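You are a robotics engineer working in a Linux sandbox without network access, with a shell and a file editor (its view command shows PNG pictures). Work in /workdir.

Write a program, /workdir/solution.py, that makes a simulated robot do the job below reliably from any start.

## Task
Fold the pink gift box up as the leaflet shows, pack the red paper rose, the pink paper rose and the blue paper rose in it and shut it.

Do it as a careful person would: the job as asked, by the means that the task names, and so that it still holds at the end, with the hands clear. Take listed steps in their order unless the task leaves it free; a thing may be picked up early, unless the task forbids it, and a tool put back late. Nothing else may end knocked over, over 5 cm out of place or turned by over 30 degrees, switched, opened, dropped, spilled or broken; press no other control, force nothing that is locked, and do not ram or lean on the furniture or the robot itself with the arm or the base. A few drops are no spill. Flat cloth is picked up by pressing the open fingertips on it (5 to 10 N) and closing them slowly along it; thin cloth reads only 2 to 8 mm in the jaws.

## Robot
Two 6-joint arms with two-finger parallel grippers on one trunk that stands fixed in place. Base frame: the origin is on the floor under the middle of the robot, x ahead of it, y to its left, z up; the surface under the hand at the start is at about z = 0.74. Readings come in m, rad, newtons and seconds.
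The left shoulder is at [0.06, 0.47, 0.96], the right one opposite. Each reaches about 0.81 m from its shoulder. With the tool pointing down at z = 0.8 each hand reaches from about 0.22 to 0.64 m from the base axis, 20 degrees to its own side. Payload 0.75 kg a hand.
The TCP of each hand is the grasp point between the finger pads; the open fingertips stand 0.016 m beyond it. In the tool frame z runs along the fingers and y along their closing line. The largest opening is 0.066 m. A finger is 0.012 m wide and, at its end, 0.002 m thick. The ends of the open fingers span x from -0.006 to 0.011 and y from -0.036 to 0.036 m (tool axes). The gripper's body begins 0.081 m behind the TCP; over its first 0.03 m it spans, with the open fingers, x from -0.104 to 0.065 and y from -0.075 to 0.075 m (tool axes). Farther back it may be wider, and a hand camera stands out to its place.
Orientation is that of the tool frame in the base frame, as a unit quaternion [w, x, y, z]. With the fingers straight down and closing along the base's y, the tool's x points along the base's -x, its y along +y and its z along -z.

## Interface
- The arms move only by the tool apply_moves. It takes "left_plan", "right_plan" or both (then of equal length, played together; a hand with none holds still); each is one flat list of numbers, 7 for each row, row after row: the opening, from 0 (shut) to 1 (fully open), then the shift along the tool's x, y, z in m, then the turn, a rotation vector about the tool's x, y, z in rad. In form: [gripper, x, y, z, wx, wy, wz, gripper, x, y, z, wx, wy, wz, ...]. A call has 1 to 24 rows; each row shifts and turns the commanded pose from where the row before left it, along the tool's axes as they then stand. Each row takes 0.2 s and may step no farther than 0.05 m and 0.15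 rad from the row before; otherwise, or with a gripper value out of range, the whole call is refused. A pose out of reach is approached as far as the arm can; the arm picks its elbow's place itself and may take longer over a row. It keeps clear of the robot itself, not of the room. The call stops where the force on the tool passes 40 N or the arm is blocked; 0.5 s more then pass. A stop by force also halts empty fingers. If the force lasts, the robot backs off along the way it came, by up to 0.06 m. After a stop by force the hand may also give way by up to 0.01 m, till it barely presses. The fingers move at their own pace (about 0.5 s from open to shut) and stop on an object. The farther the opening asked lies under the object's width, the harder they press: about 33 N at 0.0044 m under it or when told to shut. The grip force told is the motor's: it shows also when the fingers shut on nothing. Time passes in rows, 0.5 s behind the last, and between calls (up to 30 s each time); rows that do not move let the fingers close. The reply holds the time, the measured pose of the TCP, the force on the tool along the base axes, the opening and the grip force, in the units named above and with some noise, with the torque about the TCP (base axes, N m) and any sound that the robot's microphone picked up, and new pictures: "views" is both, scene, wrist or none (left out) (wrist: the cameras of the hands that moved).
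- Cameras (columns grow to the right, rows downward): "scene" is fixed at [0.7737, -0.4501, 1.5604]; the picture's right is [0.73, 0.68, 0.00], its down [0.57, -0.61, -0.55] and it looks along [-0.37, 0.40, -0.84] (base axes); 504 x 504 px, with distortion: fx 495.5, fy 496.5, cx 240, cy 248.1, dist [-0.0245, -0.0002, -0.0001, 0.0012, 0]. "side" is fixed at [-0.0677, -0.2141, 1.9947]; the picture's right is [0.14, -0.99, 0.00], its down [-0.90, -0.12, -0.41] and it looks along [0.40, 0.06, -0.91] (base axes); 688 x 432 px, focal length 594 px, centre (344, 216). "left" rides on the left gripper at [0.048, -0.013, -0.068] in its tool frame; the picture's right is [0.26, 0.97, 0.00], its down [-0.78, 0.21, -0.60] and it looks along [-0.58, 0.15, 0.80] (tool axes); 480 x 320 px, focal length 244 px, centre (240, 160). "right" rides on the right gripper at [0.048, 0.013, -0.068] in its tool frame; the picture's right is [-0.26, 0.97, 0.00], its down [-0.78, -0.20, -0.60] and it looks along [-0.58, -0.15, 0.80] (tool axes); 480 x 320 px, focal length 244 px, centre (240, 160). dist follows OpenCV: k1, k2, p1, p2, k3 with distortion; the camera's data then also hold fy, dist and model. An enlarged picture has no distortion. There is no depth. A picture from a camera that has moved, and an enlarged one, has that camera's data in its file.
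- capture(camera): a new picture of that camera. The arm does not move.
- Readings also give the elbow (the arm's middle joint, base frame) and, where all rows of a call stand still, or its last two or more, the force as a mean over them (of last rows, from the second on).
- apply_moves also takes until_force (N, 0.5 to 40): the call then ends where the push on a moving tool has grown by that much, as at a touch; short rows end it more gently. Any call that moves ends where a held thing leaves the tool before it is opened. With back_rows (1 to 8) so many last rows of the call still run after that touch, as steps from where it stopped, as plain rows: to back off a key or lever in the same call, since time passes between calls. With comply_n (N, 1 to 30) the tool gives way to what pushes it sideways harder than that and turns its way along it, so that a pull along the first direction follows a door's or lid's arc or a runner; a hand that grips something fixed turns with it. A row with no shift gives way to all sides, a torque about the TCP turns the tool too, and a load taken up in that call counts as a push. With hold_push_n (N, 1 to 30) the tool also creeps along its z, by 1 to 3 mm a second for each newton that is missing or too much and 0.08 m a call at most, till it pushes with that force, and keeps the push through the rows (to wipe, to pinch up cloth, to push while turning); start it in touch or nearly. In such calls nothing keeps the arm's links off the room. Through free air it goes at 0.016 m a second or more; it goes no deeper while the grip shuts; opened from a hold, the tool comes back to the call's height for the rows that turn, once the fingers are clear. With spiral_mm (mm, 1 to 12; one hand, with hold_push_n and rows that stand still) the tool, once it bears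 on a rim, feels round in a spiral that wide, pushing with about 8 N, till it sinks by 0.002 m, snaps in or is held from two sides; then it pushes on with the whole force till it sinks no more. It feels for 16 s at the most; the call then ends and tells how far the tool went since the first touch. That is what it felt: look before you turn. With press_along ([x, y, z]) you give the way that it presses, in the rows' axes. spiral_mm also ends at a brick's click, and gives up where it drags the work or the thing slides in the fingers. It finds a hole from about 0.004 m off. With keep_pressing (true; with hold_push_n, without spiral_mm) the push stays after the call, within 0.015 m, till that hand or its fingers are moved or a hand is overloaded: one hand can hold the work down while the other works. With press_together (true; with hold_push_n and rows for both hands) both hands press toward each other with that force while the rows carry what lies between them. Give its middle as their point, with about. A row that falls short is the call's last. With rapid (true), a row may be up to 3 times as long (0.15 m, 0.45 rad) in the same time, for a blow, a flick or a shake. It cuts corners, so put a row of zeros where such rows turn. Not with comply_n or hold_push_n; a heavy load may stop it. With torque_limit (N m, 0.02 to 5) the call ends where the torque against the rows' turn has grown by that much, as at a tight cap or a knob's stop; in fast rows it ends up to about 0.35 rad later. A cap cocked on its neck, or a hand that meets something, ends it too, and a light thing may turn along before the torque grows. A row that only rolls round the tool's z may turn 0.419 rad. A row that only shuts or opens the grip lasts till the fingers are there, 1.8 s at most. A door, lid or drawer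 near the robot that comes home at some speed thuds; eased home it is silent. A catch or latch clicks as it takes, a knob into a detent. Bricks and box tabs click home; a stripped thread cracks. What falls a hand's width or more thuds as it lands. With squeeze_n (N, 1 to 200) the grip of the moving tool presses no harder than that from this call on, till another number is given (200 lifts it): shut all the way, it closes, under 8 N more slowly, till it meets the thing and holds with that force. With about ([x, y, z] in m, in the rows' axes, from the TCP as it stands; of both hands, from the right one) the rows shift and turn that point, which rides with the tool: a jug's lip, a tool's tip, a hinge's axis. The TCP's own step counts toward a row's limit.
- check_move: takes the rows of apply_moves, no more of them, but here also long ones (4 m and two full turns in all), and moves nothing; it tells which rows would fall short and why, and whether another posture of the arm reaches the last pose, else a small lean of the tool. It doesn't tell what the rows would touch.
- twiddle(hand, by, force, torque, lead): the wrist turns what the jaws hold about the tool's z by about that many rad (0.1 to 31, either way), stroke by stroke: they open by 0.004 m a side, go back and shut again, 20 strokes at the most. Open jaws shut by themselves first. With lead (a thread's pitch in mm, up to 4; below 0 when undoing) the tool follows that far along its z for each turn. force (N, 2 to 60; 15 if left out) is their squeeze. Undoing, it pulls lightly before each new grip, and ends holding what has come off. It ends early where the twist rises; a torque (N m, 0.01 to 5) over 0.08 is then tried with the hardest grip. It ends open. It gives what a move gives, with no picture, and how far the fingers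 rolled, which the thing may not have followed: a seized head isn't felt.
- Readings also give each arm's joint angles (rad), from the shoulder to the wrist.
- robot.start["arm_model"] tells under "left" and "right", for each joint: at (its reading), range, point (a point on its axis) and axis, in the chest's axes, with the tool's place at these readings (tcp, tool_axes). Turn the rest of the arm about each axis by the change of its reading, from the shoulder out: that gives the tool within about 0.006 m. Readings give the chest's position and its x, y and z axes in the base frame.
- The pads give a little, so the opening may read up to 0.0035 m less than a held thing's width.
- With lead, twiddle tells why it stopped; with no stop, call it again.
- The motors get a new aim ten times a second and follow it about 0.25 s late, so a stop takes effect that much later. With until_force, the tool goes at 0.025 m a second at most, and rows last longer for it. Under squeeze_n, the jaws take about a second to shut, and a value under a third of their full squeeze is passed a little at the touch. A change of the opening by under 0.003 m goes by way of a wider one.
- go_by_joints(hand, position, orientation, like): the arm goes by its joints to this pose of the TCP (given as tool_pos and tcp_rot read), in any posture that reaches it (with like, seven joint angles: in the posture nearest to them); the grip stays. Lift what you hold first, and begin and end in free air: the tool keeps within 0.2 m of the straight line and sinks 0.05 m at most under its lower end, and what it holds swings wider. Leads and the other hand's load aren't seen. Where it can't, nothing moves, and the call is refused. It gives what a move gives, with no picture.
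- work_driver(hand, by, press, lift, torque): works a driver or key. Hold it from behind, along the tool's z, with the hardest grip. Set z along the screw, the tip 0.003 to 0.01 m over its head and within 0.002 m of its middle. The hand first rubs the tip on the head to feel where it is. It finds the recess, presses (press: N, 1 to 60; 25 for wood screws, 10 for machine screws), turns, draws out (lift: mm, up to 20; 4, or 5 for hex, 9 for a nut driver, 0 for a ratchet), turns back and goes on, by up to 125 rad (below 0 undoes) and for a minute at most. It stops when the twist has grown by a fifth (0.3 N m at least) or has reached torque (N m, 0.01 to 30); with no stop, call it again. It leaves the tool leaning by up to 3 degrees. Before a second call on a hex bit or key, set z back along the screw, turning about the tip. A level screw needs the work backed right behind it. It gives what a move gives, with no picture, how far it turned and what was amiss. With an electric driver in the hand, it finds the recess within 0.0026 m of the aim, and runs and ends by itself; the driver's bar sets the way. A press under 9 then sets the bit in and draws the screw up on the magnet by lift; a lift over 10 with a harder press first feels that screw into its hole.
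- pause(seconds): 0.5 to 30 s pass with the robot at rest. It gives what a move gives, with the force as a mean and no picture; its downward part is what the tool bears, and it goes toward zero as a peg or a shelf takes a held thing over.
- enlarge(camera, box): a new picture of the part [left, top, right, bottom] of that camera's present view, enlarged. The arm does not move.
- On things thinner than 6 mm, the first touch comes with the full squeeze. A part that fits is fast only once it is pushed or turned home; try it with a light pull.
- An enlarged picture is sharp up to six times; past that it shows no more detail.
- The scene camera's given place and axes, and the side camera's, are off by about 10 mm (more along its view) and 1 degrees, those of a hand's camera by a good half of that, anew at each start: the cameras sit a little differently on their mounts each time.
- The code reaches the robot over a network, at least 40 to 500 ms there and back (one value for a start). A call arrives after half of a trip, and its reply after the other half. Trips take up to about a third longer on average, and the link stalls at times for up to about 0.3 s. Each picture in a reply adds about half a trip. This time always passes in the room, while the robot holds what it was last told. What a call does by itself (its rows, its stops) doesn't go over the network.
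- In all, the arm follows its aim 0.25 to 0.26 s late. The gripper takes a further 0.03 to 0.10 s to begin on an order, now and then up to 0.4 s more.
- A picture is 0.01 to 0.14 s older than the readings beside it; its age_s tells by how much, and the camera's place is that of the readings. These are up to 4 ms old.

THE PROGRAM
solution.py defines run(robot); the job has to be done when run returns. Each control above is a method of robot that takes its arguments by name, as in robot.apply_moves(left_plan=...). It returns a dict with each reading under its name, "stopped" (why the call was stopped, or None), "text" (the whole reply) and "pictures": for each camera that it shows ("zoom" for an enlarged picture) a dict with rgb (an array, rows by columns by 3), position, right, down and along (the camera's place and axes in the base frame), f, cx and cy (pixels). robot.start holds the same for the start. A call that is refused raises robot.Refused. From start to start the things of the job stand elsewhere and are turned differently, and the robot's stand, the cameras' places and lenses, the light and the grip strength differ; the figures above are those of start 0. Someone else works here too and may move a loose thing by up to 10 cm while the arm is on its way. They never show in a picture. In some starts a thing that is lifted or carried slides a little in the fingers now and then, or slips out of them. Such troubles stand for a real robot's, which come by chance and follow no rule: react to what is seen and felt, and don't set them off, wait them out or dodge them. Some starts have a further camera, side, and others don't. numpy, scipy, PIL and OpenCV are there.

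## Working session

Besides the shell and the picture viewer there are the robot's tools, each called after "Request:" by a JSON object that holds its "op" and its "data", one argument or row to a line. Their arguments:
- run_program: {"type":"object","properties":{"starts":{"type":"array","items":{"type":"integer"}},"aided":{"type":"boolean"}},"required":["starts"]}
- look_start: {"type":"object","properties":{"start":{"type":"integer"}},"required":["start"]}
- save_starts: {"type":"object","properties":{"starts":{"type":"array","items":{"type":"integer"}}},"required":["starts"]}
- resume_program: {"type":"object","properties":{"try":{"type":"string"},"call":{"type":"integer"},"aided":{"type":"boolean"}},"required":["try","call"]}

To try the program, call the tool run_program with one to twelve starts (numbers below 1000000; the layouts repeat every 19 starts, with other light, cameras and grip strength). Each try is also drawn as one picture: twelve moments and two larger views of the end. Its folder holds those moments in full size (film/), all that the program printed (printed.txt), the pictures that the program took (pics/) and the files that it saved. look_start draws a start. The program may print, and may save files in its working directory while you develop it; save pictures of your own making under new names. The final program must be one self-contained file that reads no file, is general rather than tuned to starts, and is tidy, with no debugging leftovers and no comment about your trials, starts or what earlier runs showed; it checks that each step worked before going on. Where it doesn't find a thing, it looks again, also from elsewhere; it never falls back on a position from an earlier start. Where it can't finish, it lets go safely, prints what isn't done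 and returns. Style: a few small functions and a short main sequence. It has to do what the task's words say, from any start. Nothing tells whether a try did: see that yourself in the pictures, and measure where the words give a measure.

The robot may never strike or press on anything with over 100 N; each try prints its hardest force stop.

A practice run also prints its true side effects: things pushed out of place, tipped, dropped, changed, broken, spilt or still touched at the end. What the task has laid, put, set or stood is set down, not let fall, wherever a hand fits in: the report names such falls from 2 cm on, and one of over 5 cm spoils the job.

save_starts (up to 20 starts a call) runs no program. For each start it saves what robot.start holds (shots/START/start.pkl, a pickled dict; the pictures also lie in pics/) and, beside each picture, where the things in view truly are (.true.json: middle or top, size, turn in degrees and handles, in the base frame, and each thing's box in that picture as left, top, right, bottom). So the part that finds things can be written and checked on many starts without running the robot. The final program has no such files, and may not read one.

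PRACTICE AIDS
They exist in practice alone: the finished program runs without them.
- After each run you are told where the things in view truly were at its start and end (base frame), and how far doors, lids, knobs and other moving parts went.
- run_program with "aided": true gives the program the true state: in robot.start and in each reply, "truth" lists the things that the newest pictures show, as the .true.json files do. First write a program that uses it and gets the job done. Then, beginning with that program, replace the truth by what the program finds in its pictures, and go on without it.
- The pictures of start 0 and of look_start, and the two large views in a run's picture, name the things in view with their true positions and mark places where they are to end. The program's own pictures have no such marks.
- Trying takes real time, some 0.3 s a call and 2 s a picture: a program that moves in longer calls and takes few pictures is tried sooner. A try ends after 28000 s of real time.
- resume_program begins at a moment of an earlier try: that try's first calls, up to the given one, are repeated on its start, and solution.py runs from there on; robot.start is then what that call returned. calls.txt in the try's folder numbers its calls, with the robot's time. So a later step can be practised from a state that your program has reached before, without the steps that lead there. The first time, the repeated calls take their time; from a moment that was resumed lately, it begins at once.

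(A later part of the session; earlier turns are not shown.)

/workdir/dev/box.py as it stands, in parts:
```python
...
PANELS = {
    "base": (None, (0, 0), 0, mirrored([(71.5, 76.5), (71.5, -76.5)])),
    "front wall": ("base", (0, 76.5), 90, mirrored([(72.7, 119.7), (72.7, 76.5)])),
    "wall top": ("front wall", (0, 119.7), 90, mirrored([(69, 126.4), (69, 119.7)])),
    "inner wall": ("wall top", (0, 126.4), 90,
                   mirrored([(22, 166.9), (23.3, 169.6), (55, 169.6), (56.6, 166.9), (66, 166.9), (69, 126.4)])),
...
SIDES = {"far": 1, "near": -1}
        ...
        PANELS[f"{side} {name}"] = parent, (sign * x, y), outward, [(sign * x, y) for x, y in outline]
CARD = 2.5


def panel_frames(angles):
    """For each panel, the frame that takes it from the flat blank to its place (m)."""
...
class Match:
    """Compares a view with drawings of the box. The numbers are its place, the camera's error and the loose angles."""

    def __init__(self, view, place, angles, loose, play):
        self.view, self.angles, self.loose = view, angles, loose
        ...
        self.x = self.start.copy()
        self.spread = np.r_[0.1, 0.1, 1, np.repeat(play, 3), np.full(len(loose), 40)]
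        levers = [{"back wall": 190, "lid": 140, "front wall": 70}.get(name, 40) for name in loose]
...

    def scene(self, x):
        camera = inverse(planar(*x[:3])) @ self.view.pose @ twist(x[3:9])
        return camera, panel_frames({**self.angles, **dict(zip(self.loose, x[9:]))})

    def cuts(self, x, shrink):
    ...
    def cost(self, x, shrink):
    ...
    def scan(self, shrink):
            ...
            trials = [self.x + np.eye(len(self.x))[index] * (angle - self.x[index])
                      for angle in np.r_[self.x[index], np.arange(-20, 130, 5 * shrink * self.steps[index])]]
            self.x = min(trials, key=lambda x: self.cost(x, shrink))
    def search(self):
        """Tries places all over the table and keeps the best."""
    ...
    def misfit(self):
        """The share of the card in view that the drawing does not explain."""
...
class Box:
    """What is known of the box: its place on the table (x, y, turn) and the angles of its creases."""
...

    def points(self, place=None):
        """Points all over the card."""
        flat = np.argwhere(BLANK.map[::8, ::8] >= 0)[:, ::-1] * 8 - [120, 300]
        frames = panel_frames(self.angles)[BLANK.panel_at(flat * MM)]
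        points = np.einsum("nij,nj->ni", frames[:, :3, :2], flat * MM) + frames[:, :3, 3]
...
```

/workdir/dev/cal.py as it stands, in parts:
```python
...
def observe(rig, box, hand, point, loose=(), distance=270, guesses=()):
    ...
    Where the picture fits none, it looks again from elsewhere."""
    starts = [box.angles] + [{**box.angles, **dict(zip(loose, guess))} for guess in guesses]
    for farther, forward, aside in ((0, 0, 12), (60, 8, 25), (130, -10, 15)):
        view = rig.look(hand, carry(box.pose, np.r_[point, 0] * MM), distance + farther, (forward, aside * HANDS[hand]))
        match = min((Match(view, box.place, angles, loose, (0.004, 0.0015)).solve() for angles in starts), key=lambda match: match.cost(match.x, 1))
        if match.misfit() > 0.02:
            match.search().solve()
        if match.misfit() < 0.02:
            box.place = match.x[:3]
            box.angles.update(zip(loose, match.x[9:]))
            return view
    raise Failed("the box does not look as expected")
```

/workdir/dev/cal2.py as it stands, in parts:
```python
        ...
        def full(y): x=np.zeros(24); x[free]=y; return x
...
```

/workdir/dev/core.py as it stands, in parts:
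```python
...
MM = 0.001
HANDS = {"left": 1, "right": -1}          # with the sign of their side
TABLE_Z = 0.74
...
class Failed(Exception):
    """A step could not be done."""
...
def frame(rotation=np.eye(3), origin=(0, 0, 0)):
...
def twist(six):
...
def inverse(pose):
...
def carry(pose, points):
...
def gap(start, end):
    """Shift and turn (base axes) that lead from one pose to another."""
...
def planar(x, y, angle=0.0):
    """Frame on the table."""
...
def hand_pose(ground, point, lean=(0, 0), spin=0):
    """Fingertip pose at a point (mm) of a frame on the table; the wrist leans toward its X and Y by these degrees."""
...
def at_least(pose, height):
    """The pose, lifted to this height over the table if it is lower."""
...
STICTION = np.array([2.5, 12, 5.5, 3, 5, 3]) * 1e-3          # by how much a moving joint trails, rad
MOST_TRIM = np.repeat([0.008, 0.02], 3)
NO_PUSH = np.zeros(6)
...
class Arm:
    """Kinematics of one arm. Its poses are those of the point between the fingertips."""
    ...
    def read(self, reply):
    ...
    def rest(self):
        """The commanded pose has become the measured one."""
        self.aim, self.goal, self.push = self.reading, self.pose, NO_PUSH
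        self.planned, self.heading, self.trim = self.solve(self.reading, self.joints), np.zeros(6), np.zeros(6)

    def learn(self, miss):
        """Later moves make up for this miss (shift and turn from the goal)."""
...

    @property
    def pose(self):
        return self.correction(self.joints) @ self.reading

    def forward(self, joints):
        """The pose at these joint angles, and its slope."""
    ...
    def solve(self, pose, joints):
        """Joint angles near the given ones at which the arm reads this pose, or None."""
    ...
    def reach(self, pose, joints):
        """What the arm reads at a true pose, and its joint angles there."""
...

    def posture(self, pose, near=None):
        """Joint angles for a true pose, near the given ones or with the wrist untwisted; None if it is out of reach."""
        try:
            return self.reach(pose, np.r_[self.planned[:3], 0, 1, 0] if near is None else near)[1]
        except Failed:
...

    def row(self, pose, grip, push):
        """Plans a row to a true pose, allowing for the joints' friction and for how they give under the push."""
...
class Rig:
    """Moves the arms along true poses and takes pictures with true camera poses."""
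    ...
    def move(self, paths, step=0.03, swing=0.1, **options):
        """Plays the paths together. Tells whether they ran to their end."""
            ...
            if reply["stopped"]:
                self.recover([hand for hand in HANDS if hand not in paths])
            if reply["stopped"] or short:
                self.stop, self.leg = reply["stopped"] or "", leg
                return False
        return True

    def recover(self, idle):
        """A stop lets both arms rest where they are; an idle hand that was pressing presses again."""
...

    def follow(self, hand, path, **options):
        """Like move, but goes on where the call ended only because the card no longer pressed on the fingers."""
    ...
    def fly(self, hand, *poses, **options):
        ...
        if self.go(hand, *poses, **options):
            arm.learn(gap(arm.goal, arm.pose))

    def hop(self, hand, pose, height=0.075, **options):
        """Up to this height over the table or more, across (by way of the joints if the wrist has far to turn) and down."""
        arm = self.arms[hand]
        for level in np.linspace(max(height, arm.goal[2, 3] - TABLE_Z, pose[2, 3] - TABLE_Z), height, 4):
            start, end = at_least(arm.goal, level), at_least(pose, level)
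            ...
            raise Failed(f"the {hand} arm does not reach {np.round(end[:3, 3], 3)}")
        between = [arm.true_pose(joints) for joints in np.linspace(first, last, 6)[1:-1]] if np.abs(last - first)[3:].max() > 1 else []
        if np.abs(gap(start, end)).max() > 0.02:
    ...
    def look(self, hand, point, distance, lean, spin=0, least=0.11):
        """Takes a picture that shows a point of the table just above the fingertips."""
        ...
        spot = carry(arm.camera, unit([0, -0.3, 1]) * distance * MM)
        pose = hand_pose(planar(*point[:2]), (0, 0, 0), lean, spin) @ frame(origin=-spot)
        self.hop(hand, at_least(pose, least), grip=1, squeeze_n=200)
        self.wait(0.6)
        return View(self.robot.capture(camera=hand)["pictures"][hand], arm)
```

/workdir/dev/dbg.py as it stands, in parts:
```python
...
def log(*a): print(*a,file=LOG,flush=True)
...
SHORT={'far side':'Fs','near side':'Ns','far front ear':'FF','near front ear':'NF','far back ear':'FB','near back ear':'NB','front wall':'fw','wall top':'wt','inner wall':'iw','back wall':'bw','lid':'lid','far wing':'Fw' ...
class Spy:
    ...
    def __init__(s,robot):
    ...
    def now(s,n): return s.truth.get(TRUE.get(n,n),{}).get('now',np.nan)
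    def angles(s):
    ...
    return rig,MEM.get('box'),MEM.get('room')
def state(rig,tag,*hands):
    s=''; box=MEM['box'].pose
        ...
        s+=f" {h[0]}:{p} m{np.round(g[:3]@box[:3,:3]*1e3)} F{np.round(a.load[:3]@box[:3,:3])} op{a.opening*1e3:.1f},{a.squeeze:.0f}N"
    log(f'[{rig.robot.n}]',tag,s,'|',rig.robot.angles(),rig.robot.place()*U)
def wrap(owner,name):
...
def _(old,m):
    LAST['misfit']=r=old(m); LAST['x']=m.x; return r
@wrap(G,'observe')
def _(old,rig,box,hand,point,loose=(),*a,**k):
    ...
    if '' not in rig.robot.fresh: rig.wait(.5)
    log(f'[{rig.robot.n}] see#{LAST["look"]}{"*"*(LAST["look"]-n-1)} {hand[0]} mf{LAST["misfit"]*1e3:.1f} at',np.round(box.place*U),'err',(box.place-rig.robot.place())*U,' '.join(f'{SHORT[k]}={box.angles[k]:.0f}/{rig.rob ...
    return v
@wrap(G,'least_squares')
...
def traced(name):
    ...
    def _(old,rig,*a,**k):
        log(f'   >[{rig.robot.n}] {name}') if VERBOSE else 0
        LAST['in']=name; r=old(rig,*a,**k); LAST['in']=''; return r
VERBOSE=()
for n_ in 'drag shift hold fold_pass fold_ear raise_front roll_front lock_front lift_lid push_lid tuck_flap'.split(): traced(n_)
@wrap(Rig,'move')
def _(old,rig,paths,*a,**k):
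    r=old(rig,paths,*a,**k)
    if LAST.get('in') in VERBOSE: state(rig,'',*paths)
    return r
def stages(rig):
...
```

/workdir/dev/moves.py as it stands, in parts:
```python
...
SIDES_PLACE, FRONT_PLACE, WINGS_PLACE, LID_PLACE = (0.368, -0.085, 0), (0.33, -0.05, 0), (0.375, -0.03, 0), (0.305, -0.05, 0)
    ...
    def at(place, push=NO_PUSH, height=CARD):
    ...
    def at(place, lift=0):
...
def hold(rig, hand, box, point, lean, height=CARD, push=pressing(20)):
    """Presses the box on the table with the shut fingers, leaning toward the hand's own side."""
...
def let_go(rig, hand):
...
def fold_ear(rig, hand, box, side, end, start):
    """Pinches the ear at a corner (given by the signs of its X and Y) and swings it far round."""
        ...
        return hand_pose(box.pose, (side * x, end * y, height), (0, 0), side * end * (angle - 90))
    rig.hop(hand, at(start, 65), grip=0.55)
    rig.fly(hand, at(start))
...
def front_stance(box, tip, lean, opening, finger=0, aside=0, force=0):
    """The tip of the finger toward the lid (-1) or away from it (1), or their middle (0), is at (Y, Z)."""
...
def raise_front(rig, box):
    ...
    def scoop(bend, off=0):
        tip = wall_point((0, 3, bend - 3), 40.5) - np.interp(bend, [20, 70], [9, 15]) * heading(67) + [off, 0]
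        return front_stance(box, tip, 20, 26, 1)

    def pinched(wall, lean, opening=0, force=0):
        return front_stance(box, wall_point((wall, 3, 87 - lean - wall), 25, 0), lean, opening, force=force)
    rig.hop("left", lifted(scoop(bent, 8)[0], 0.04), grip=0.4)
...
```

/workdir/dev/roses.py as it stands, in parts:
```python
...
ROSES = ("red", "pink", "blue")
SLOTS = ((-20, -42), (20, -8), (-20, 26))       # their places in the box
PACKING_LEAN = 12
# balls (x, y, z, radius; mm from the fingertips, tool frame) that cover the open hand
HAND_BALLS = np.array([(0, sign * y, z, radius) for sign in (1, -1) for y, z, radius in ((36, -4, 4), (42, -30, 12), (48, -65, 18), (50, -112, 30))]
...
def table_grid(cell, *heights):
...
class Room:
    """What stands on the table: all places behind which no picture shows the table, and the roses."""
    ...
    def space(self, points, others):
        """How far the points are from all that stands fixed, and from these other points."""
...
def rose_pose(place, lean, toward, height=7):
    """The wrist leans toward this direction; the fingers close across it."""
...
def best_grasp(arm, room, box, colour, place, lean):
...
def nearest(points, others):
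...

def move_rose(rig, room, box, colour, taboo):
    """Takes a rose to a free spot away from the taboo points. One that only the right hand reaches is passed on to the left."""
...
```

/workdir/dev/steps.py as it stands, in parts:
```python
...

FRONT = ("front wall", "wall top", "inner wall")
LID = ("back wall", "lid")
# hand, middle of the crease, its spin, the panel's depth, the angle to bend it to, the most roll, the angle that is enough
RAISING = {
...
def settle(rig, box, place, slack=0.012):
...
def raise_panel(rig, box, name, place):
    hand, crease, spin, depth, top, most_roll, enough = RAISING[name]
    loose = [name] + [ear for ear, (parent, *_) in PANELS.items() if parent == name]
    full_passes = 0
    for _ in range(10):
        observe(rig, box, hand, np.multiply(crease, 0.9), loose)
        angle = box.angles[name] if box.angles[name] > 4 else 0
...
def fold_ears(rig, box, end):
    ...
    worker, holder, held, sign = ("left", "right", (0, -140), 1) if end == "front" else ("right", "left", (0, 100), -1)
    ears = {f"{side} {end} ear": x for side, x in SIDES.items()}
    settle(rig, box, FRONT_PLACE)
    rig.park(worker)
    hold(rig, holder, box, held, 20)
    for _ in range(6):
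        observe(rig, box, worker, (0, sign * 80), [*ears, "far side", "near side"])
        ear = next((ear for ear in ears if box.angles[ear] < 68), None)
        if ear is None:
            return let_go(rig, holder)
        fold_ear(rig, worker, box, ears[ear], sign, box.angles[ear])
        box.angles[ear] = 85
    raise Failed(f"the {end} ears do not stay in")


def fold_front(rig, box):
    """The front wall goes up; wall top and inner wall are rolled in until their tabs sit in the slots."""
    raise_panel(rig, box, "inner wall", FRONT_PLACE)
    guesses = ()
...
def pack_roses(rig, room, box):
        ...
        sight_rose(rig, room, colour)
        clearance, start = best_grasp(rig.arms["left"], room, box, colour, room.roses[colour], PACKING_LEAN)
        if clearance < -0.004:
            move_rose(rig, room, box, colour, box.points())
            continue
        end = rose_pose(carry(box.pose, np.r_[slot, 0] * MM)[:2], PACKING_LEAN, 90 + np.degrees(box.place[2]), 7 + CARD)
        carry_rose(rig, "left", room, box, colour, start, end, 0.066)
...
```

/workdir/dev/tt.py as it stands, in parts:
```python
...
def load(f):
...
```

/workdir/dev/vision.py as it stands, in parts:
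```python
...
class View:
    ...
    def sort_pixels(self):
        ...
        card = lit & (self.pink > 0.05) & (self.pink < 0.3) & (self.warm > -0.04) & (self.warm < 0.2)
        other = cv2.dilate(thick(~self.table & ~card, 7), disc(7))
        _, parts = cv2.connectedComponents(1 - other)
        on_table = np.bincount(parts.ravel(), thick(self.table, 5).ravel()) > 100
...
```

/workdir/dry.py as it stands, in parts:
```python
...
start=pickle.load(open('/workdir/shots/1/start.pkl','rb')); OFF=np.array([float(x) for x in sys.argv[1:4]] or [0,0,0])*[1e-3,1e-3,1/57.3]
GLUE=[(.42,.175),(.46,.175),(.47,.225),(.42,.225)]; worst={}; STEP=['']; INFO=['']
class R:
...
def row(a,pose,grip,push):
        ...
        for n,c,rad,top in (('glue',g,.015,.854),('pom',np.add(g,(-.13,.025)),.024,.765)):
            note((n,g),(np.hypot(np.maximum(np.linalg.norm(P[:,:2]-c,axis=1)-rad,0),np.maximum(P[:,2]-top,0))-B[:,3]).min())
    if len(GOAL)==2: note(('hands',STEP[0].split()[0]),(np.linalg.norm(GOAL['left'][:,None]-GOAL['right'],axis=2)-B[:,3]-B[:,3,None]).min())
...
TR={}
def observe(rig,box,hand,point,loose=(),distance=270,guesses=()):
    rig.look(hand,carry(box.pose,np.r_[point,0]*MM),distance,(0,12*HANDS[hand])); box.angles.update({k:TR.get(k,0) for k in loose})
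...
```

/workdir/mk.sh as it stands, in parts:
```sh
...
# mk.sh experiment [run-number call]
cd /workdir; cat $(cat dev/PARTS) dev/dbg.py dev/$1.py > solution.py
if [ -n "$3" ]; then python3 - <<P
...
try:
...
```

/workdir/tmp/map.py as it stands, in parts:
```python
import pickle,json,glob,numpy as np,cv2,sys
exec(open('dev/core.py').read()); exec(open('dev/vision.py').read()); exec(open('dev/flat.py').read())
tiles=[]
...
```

View /workdir/tmp/a.png

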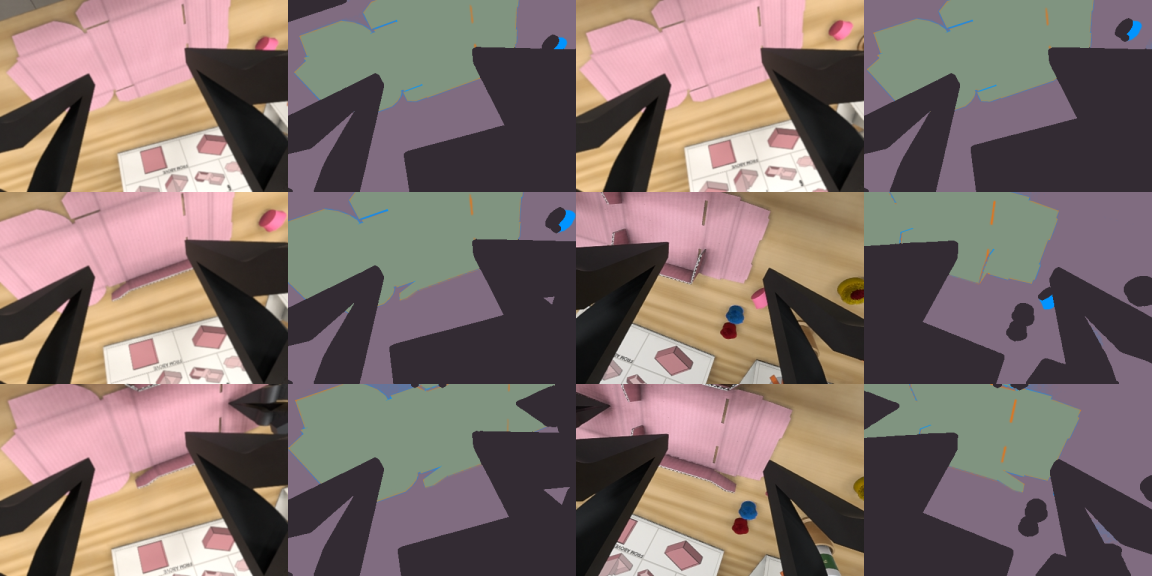

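```bash
cd /workdir
python3 - <<'E'
import re
def sub(f,a,b,n=1):
    s=open(f).read(); assert s.count(a)>=1,(f,a); open(f,'w').write(s.replace(a,b) if n==0 else s.replace(a,b,n))
c='dev/core.py'
sub(c,"MOST_TRIM = np.repeat([0.008, 0.02], 3)","MOST_TRIM = np.array([0.008, 0.008, 0.012, 0.025, 0.025, 0.025])")
sub(c,"""        self.planned, self.heading, self.trim = self.solve(self.reading, self.joints), np.zeros(6), np.zeros(6)
""","""        planned = self.solve(self.reading, self.joints)
        self.planned, self.heading, self.trim = self.joints if planned is None else planned, np.zeros(6), np.zeros(6)
""")
sub(c,"""    def row(self, pose, grip, push):""","""    def at_ease(self, pose, near=None):
        \"\"\"Whether the arm takes this pose with its wrist well bent, so that it can move on in any direction.\"\"\"
        joints = self.posture(pose, near)
        return joints is not None and joints[4] > 0.28

    def row(self, pose, grip, push):""")
sub(c,"""                self.recover([hand for hand in HANDS if hand not in paths])
""","""                self.recover([hand for hand in HANDS if hand not in paths])
            elif short:
                for hand in paths:
                    self.anchor(hand)
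""")
sub(c,"""    def follow(self""","""    def anchor(self, hand):
        \"\"\"After a row that fell short the commanded pose is not known, so it is set anew to where the hand is.\"\"\"
        place = [self.reply[hand + name] for name in ("_tool_pos", "_tcp_rot", "_joint angles")]
        self.arms[hand].rest()
        try:
            self.note(self.robot.go_by_joints(hand=hand, position=place[0], orientation=place[1], like=place[2]))
        except self.robot.Refused:
            pass

    def follow(self""")
sub(c,"""            arm.learn(gap(arm.goal, arm.pose))

""","""            arm.learn(gap(arm.goal, arm.pose))
        elif "left the tool" not in self.stop and np.linalg.norm(gap(arm.pose, poses[-1])[:3]) > 0.015:
            raise Failed(f"the way of the {hand} hand is blocked")

""")
s=open(c).read(); i=s.index("        for level in np.linspace(max(height"); j=s.index("        between = ")
s=s[:i]+"""        level = max(np.linspace(max(height, arm.goal[2, 3] - TABLE_Z, pose[2, 3] - TABLE_Z), height, 4),
                    key=lambda level: arm.at_ease(at_least(arm.goal, level), arm.planned) + arm.at_ease(at_least(pose, level)) - level * lowest)
        start, end = at_least(arm.goal, level), at_least(pose, level)
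"""+s[j:]
s=s[:i]+"""        ways = [(level, at_least(arm.goal, level), at_least(pose, level))
                for level in np.linspace(max(height, arm.goal[2, 3] - TABLE_Z, pose[2, 3] - TABLE_Z), height, 4)]
        level, start, end = max(ways, key=lambda way: arm.ease(way[1], arm.planned) + arm.ease(way[2]))
        first, last = arm.reach(start, arm.planned)[1], arm.reach(end, arm.untwisted)[1]
"""+s[s.index("        between = "):]
s=s.replace('''    def at_ease(self, pose, near=None):
        """Whether the arm takes this pose with its wrist well bent, so that it can move on in any direction."""
        joints = self.posture(pose, near)
        return joints is not None and joints[4] > 0.28
''','''    def ease(self, pose, near=None):
        """1 where the wrist is well bent at this pose, so that the arm can move on in any direction; less where it is straight."""
        joints = self.posture(pose, near)
        return -9 if joints is None else min(1, joints[4] / 0.3)
''')
s=s.replace('''    def posture(self, pose, near=None):''','''    @property
    def untwisted(self):
        return np.r_[self.planned[:3], 0, 1, 0]

    def posture(self, pose, near=None):''').replace("np.r_[self.planned[:3], 0, 1, 0] if near is None","self.untwisted if near is None")
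s=s.replace('''        pose = hand_pose(planar(*point[:2]), (0, 0, 0), lean, spin) @ frame(origin=-spot)
        self.hop(hand, at_least(pose, least), grip=1, squeeze_n=200)
''','''        poses = [at_least(hand_pose(planar(*point[:2]), (0, 0, 0), np.multiply(lean, share), spin) @ frame(origin=-spot), least)
                 for share in (1, 0.75, 0.5, 0.25, 0)]
        self.hop(hand, max(poses, key=arm.ease), grip=1, squeeze_n=200)
''')
open(c,'w').write(s)

v='dev/vision.py'
sub(v,"""        other = cv2.dilate(thick(~self.table & ~card, 7), disc(7))
""","""        _, patches, sizes, _ = cv2.connectedComponentsWithStats(thick(card, 5))
        other = cv2.dilate(thick(~self.table & ~card, 7) | (sizes[patches, cv2.CC_STAT_AREA] < 900), disc(7))
""")
b='dev/box.py'
sub(b,"np.full(len(loose), 40)]","np.full(len(loose), 20)]")
sub(b,"np.arange(-20, 130,","np.arange(-50 if \"ear\" in self.loose[index - 9] else -10, 130,")
sub(b,'''    def points(self, place=None):
        """Points all over the card."""''','''    def points(self, place=None, raised=()):
        """Points all over the card, as it is or as it would be at another place with these panels raised."""''')
sub(b,"frames = panel_frames(self.angles)[","frames = panel_frames({**self.angles, **dict.fromkeys(raised, 90)})[")
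sub(b,"CARD = 2.5\n","CARD = 2.5\nWALLS, FRONT, LID = (\"far side\", \"near side\"), (\"front wall\", \"wall top\", \"inner wall\"), (\"back wall\", \"lid\")\nEARS = tuple(name for name in PANELS if name.endswith(\"ear\"))\n")
t='dev/steps.py'
sub(t,'''FRONT = ("front wall", "wall top", "inner wall")
LID = ("back wall", "lid")
''','')
s=open('dev/cal.py').read(); i=s.index("    starts = [box.angles]")
s=s[:i]+'''    starts = [box.angles] + [{**box.angles, **dict(zip(loose, guess))} for guess in guesses]
    matches = []
    for farther, forward, aside in ((0, 0, 12), (60, 8, 25), (130, -10, 15)):
        try:
            view = rig.look(hand, carry(box.pose, np.r_[point, 0] * MM), distance + farther, (forward, aside * HANDS[hand]))
        except Failed:
            continue
        match = min((Match(view, box.place, angles, loose).solve() for angles in starts), key=lambda match: match.cost(match.x, 1))
        if match.misfit() > 0.03:
            match.search().solve()
        if match.misfit() > 0.005:
            more = [name for name, angle in box.angles.items() if abs(angle) > 4 and name not in loose]
            match = Match(view, match.x[:3], match.found(), [*loose, *more]).solve()
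        matches.append(match)
        if match.misfit() < 0.005:
            break
    match = min(matches, key=Match.misfit, default=None)
    if match is None or match.misfit() > 0.025:
        raise Failed("the box does not look as expected")
    box.place, box.angles = match.x[:3], match.found()
    return match.view
'''
open('dev/cal.py','w').write(s)
sub(b,"def __init__(self, view, place, angles, loose, play):","def __init__(self, view, place, angles, loose=(), play=(0.004, 0.0015)):")
sub(b,'''    def scene(self, x):
        camera = inverse(planar(*x[:3])) @ self.view.pose @ twist(x[3:9])
        return camera, panel_frames({**self.angles, **dict(zip(self.loose, x[9:]))})
''','''    def found(self, x=None):
        return {**self.angles, **dict(zip(self.loose, (self.x if x is None else x)[9:]))}

    def scene(self, x):
        return inverse(planar(*x[:3])) @ self.view.pose @ twist(x[3:9]), panel_frames(self.found(x))
''')

# roses
r='dev/roses.py'
sub(r,'''SLOTS = ((-20, -42), (20, -8), (-20, 26))       # their places in the box
PACKING_LEAN = 12
''','''SLOTS = ((-20, -44), (20, -12), (-20, 20))      # their places in the box
LEANS = (12, 24, 34, 42)                        # leaning, the hand reaches farther; only the first two fit into the box
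''')
s=open(r).read(); i=s.index("def move_rose")
s=s[:i]+'''def first_grasp(rig, room, box, colour, place, hands=HANDS, leans=LEANS):
    """Clearance, pose, hand and lean of the first of these ways to hold a rose that is roomy, or else of the roomiest."""
    grasps = []
    for hand, lean in product(hands, leans):
        grasps.append((*best_grasp(rig.arms[hand], room, box, colour, place, lean), hand, lean))
        if grasps[-1][0] > 0.006:
            break
    return max(grasps, key=lambda grasp: grasp[0])


def move_rose(rig, room, box, colour, taboo, margin):
    """Takes a rose to a free spot away from the taboo points, if possible one from which it can be packed."""
    place = room.roses[colour]
    _, start, hand, lean = first_grasp(rig, room, box, colour, place)
    if start is None:
        raise Failed(f"the {colour} rose is out of reach")
    arm = rig.arms[hand]
    others = np.array([(*other, TABLE_Z + 0.02) for name, other in room.roses.items() if name != colour])
    spots = table_grid(0.015, 0.02).reshape(-1, 3)
    spots = spots[(spots[:, 0] > 0.27) & (nearest(spots, arm.points[:1]) < 0.565 + 0.2 * np.sin(np.radians(lean)))]
    spots = spots[(room.space(spots, others) > 0.045) & (nearest(spots, taboo) > margin) & (nearest(spots, place[None]) > 0.02)]
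    costs = (nearest(spots, place[None]) - 6 * np.minimum(room.space(spots, others), 0.08)
             + 4 * np.maximum(nearest(spots, rig.arms["left"].points[:1]), 0.63))
    options = []
    for spot in spots[np.argsort(costs)][:30, :2]:
        clearance, end = best_grasp(arm, room, box, colour, spot, lean)
        handy = clearance > 0.008 and first_grasp(rig, room, box, colour, spot, ["left"], LEANS[:2])[0] > 0.006
        options.append((handy, min(clearance, 0.008), end))
        if handy:
            break
    _, clearance, end = max(options, key=lambda option: option[:2], default=(False, -1, None))
    if clearance < 0:
        raise Failed(f"there is no free spot for the {colour} rose")
    if hand == "right":
        rig.park("left")
    carry_rose(rig, hand, room, box, colour, start, end)
    rig.park("right")


def clear_roses(rig, room, box):
    """Moves the roses that lie where the box is to be dragged and folded."""
    dragged = (*SIDES_PLACE[:2], 0.8 * box.place[2])
    way = np.concatenate([box.points(place)[::3] for place in np.linspace(box.place, dragged, 8)])
    work = np.concatenate([box.points(place)[::3] for place in np.linspace(dragged, SIDES_PLACE, 4)]
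                          + [box.points(FRONT_PLACE, WALLS), box.points(WINGS_PLACE, WALLS + EARS + FRONT)])

    def in_the_way():
        return [colour for colour, place in room.roses.items() if nearest(place, way) < 0.035 or nearest(place, work) < 0.052]
    for _ in range(9):
        if not in_the_way():
            return rig.park("left")
        colour = max(in_the_way(), key=lambda colour: room.roses[colour][1])
        sight_rose(rig, room, colour)
        if colour in in_the_way():
            move_rose(rig, room, box, colour, np.r_[way, work], 0.064)
    raise Failed("a rose stays in the way of the box")
'''
open(r,'w').write(s)
sub(t,'''        clearance, start = best_grasp(rig.arms["left"], room, box, colour, room.roses[colour], PACKING_LEAN)
        if clearance < -0.004:
            move_rose(rig, room, box, colour, box.points())
            continue
        end = rose_pose(carry(box.pose, np.r_[slot, 0] * MM)[:2], PACKING_LEAN, 90''','''        clearance, start, _, lean = first_grasp(rig, room, box, colour, room.roses[colour], ["left"], LEANS[:2])
        if clearance < 0:
            move_rose(rig, room, box, colour, box.points(), 0.06)
            continue
        end = rose_pose(carry(box.pose, np.r_[slot, 0] * MM)[:2], lean, 90''')
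sub(t,"    for _ in range(10):\n        inside","    for _ in range(14):\n        inside")
s=open(t).read(); i=s.index("    ears = {f"); j=s.index("def fold_front")
s=s[:i]+'''    settle(rig, box, FRONT_PLACE)
    rig.park(worker)
    hold(rig, holder, box, held, 20)
    for side, x in SIDES.items():
        ear = f"{side} {end} ear"
        for count in range(4):
            observe(rig, box, worker, (62 * x, 80 * sign), [ear, side + " side"], guesses=[[85]] * min(count, 1))
            if box.angles[ear] > 68:
                break
            fold_ear(rig, worker, box, x, sign, max(box.angles[ear], -22))
        else:
            raise Failed(f"the {ear} does not stay in")
    let_go(rig, holder)


'''+s[j:]
open(t,'w').write(s)
sub(t,'''    loose = [name] + [ear for ear, (parent, *_) in PANELS.items() if parent == name]
''','''    ears = [ear for ear in EARS if PANELS[ear][0] == name]
''')
sub(t,"np.multiply(crease, 0.9), loose)","np.multiply(crease, 0.9), [name] + ears * (full_passes > 0))")
sub('dev/moves.py',"rig.hop(hand, at(start, 65), grip=0.55)","rig.hop(hand, at(start, 65), grip=0.66 if start < -20 else 0.55)")
d='dev/dbg.py'
sub(d,"def state(rig,tag,*hands):","VERB=open('verb.txt','w')\ndef state(rig,tag,*hands):")
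sub(d,"    log(f'[{rig.robot.n}]',tag,s,'|',rig.robot.angles(),rig.robot.place()*U)","    print(f'[{rig.robot.n}]',tag,s,'|',' '.join(f'{SHORT[k]}={rig.robot.now(k):.0f}' for k in SHORT if abs(rig.robot.now(k)-SEEN.get(k,0))>=1 and not SEEN.update({k:rig.robot.now(k)})),np.round(rig.robot.place()*U),file=VERB,flush=True)\nSEEN={}")
sub(d,"        log(f'   >[{rig.robot.n}] {name}') if VERBOSE else 0\n","        print(f'>[{rig.robot.n}] {name}',[round(float(x)) for x in a if isinstance(x,(int,float))],file=VERB)\n")
sub(d,"    if LAST.get('in') in VERBOSE: state(rig,'',*paths)\n    return r","    if LAST.get('in'): LAST['h']=list(paths); state(rig,'',*paths)\n    return r\n@wrap(Rig,'wait')\ndef _(old,rig,t):\n    old(rig,t)\n    if LAST.get('in'): state(rig,'w',*LAST['h'])")
sub(d,"push_lid tuck_flap'","push_lid tuck_flap carry_rose'")
sub(d,"    LAST['misfit']=r=old(m); LAST['x']=m.x; return r","    LAST['misfit']=r=old(m); return r")
sub(d,"for k in loose))\n    return v","for k in SHORT if k in loose or abs(box.angles[k]-rig.robot.now(k))>12))\n    return v")
E
sed -i 's/^def observe(rig,box,hand,point,loose=(),distance=270,guesses=()):/def observe(rig,box,hand,point,loose=(),distance=270,guesses=()):/' dry.py; python3 dry.py; ./mk.sh full
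cat > tmp/t5.py <<'E'
exec(open('/workdir/dev/tt.py').read())
class Rg: 
    def park(s,h): pass
def sight_rose(*a): pass
def carry_rose(rig,hand,room,box,colour,start,end): print('  carry',hand,colour,np.round(start[:2,3]*1e3),np.round(end[:2,3]*1e3),round(np.degrees(np.arccos(-start[2,2]))),round(room.clearance(start,box,colour)*1e3),round(room.clearance(end,box,colour)*1e3)); room.roses[colour]=end[:2,3]
for run in sys.argv[1:]:
    d=[d for d in load(f'/workdir/runs/{run}/snaps.pkl') if d['extra']['stage']=='clear'][0]; print(run); t=time.time()
    rig=Rg(); rig.arms={}
    for h,a in d['arms'].items(): rig.arms[h]=Arm.__new__(Arm); vars(rig.arms[h]).update(a)
    box=Box(0); vars(box).update(d['extra']['box']); room=Room.__new__(Room); vars(room).update(d['extra']['room'])
    try:
        clear_roses(rig,room,box); print('  cleared',round(time.time()-t))
        box.place=np.array(LID_PLACE); box.angles.update(dict.fromkeys(WALLS+EARS+FRONT+('far wing','near wing'),90)); box.angles.update({'back wall':42,'flap':60})
        for c,slot in zip(ROSES,SLOTS):
            for _ in range(4):
                cl,st,_,lean=first_grasp(rig,room,box,c,room.roses[c],['left'],LEANS[:2])
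                if cl<0: move_rose(rig,room,box,c,box.points(),.06)
                else: print('  pack',c,lean,round(cl*1e3)); room.roses[c]=carry(box.pose,np.r_[slot,0]*MM)[:2]; break
    except Failed as e: print('  FAILED',e)
E
python3 tmp/t5.py 064_start4 064_start1 064_start10 064_start15
```

```text
far side 96; near side 94; back ears 97; front ears 79; inner wall 145; far wing 122; near wing 94; flap 53; back wall 78; shut 84; 
('glue', (0.42, 0.175)) -2 inner_wall raise_front left [330. 107.  10.] z[-0.  -0.3 -0.9] x[-1. -0. -0.] g0.4
('pom', (0.42, 0.175)) 20 inner_wall raise_front left [330. 107.  10.] z[-0.  -0.3 -0.9] x[-1. -0. -0.] g0.4
('glue', (0.46, 0.175)) 21 inner_wall raise_front left [330. 107.  10.] z[-0.  -0.3 -0.9] x[-1. -0. -0.] g0.4
('pom', (0.46, 0.175)) 12 inner_wall raise_front left [330. 107.  10.] z[-0.  -0.3 -0.9] x[-1. -0. -0.] g0.4
('glue', (0.42, 0.225)) 11 inner_wall left [368. 101.  53.] z[-0.2 -0.4 -0.9] x[-1.   0.   0.2] g0.7
q5 21 far_wing fold_pass right [ 426. -233.    9.] z[ 0.5  0.  -0.9] x[ 0. -1.  0.] g0.3
('hands', 'inner_wall') -3 inner_wall lock_front right [280.  20.  45.] z[ 0.2  0.3 -0.9] x[-0.   1.   0.3] g0.0
('hands', 'shut') -6 shut tuck_flap left [305.   3. 118.] z[-0.  -0.7 -0.7] x[-1. -0. -0.] g0.5
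064_start4
  carry left red [324.  99.] [525. 105.] 12 22 12
  carry left pink [497.  59.] [450. 240.] 12 24 10
  carry left blue [539. -13.] [570.  45.] 34 22 18
  cleared 6
  pack red 12 20
  pack pink 12 10
  pack blue 24 18
064_start1
  cleared 0
  pack red 12 20
  pack pink 12 20
  carry left blue [634.  74.] [585. 120.] 42 53 36
  pack blue 24 20
064_start10
  carry left red [368. 155.] [405. 180.] 12 29 25
  carry left pink [394.  -4.] [465. 135.] 12 63 17
  cleared 1
  pack red 12 20
  pack pink 12 20
  carry left blue [540. 106.] [480. 105.] 34 14 26
  pack blue 12 20
064_start15
  carry left pink [417. 123.] [435. 165.] 12 39 26
  carry right red [531. -83.] [ 540. -210.] 34 19 22
  cleared 25
  carry right red [ 540. -210.] [450. -15.] 12 10 21
  pack red 12 20
  pack pink 12 20
  pack blue 12 20
```

```bash
cd /workdir; python3 - <<'E'
def sub(f,a,b,n=1):
    s=open(f).read(); assert s.count(a)>=1,(f,a); open(f,'w').write(s.replace(a,b) if n==0 else s.replace(a,b,n))
sub('dev/roses.py',"box.points(FRONT_PLACE, WALLS)","box.points(np.add(FRONT_PLACE, [0, 0.015, 0]), WALLS)")
sub('dev/moves.py',"return front_stance(box, tip, 20, 26, 1)","return front_stance(box, tip, 20, 26, 1, -0.6)")
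sub('dev/moves.py',"lean, opening, force=force)","lean, opening, 0, -0.6, force)")
sub('dry.py',"note((n,g),(np","note((n,g,STEP[0]),(np")
sub('dry.py',"GLUE=[(.42,.175),(.46,.175),(.47,.225),(.42,.225)]","GLUE=[(.42,.175),(.46,.175)]")
E
python3 dry.py; python3 - <<'E'
import json,glob
for s in range(19):
    T={}
    for f in glob.glob(f'/workdir/shots/{s}/pics/*.true.json'):
        d=json.load(open(f)); d=d if isinstance(d,list) else d.get('things',d)
        for t in d:
            if 'glue' in t['name']: T=t
    print(s,T.get('centre',T.get('middle')),end='; ')
print(T)
E
```

```text
far side 96; near side 94; back ears 97; front ears 79; inner wall 145; far wing 122; near wing 94; flap 53; back wall 78; shut 84; 
q5 18 inner_wall raise_front left [307. 107.  10.] z[ 0.1 -0.3 -0.9] x[-1.  -0.  -0.1] g0.4
('glue', (0.42, 0.175), 'inner_wall') 2 inner_wall left [368. 101.  53.] z[-0.2 -0.4 -0.9] x[-1.   0.   0.2] g0.7
('glue', (0.46, 0.175), 'inner_wall') 23 inner_wall left [368. 101.  53.] z[-0.2 -0.4 -0.9] x[-1.   0.   0.2] g0.7
('hands', 'inner_wall') -3 inner_wall lock_front right [280.  20.  45.] z[ 0.2  0.3 -0.9] x[-0.   1.   0.3] g0.0
('glue', (0.42, 0.175), 'inner_wall raise_front') 23 inner_wall raise_front left [307. 107.  10.] z[ 0.1 -0.3 -0.9] x[-1.  -0.  -0.1] g0.4
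('pom', (0.42, 0.175), 'inner_wall raise_front') 12 inner_wall raise_front left [307. 107.  10.] z[ 0.1 -0.3 -0.9] x[-1.  -0.  -0.1] g0.4
('pom', (0.46, 0.175), 'inner_wall raise_front') 15 inner_wall raise_front left [307. 107.  10.] z[ 0.1 -0.3 -0.9] x[-1.  -0.  -0.1] g0.4
('glue', (0.42, 0.175), 'shut') 21 shut left [350.  23.  47.] z[-0.  -0.6 -0.8] x[-0.  -0.8  0.6] g0.0
('hands', 'shut') -6 shut tuck_flap left [305.   3. 118.] z[-0.  -0.7 -0.7] x[-1. -0. -0.] g0.5
('glue', (0.42, 0.175), 'shut tuck_flap') 18 shut tuck_flap left [350.  73.  67.] z[-0.  -0.6 -0.8] x[-0.  -0.8  0.6] g0.0
0 [0.47, 0.225, 0.804]; 1 [0.52, 0.275, 0.804]; 2 [0.52, 0.275, 0.804]; 3 [0.47, 0.325, 0.804]; 4 [0.42, 0.175, 0.804]; 5 [0.42, 0.375, 0.804]; 6 [0.42, 0.275, 0.804]; 7 [0.42, 0.325, 0.804]; 8 [0.42, 0.325, 0.804]; 9 [0.47, 0.325, 0.804]; 10 [0.47, 0.225, 0.804]; 11 [0.42, 0.275, 0.804]; 12 [0.47, 0.225, 0.804]; 13 [0.42, 0.275, 0.804]; 14 [0.47, 0.325, 0.804]; 15 [0.47, 0.275, 0.804]; 16 [0.42, 0.275, 0.804]; 17 [0.47, 0.175, 0.804]; 18 [0.52, 0.325, 0.804]; {'name': 'glue applicator', 'centre': [0.52, 0.325, 0.804], 'size': [0.03, 0.03, 0.1], 'yaw': -90.0, 'tilt': 0, 'foot_top_z': [0.754, 0.854], 'box': [233, 145, 254, 184]}
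```

```bash
cd /workdir; ./mk.sh full
```

```text
(no output)
```

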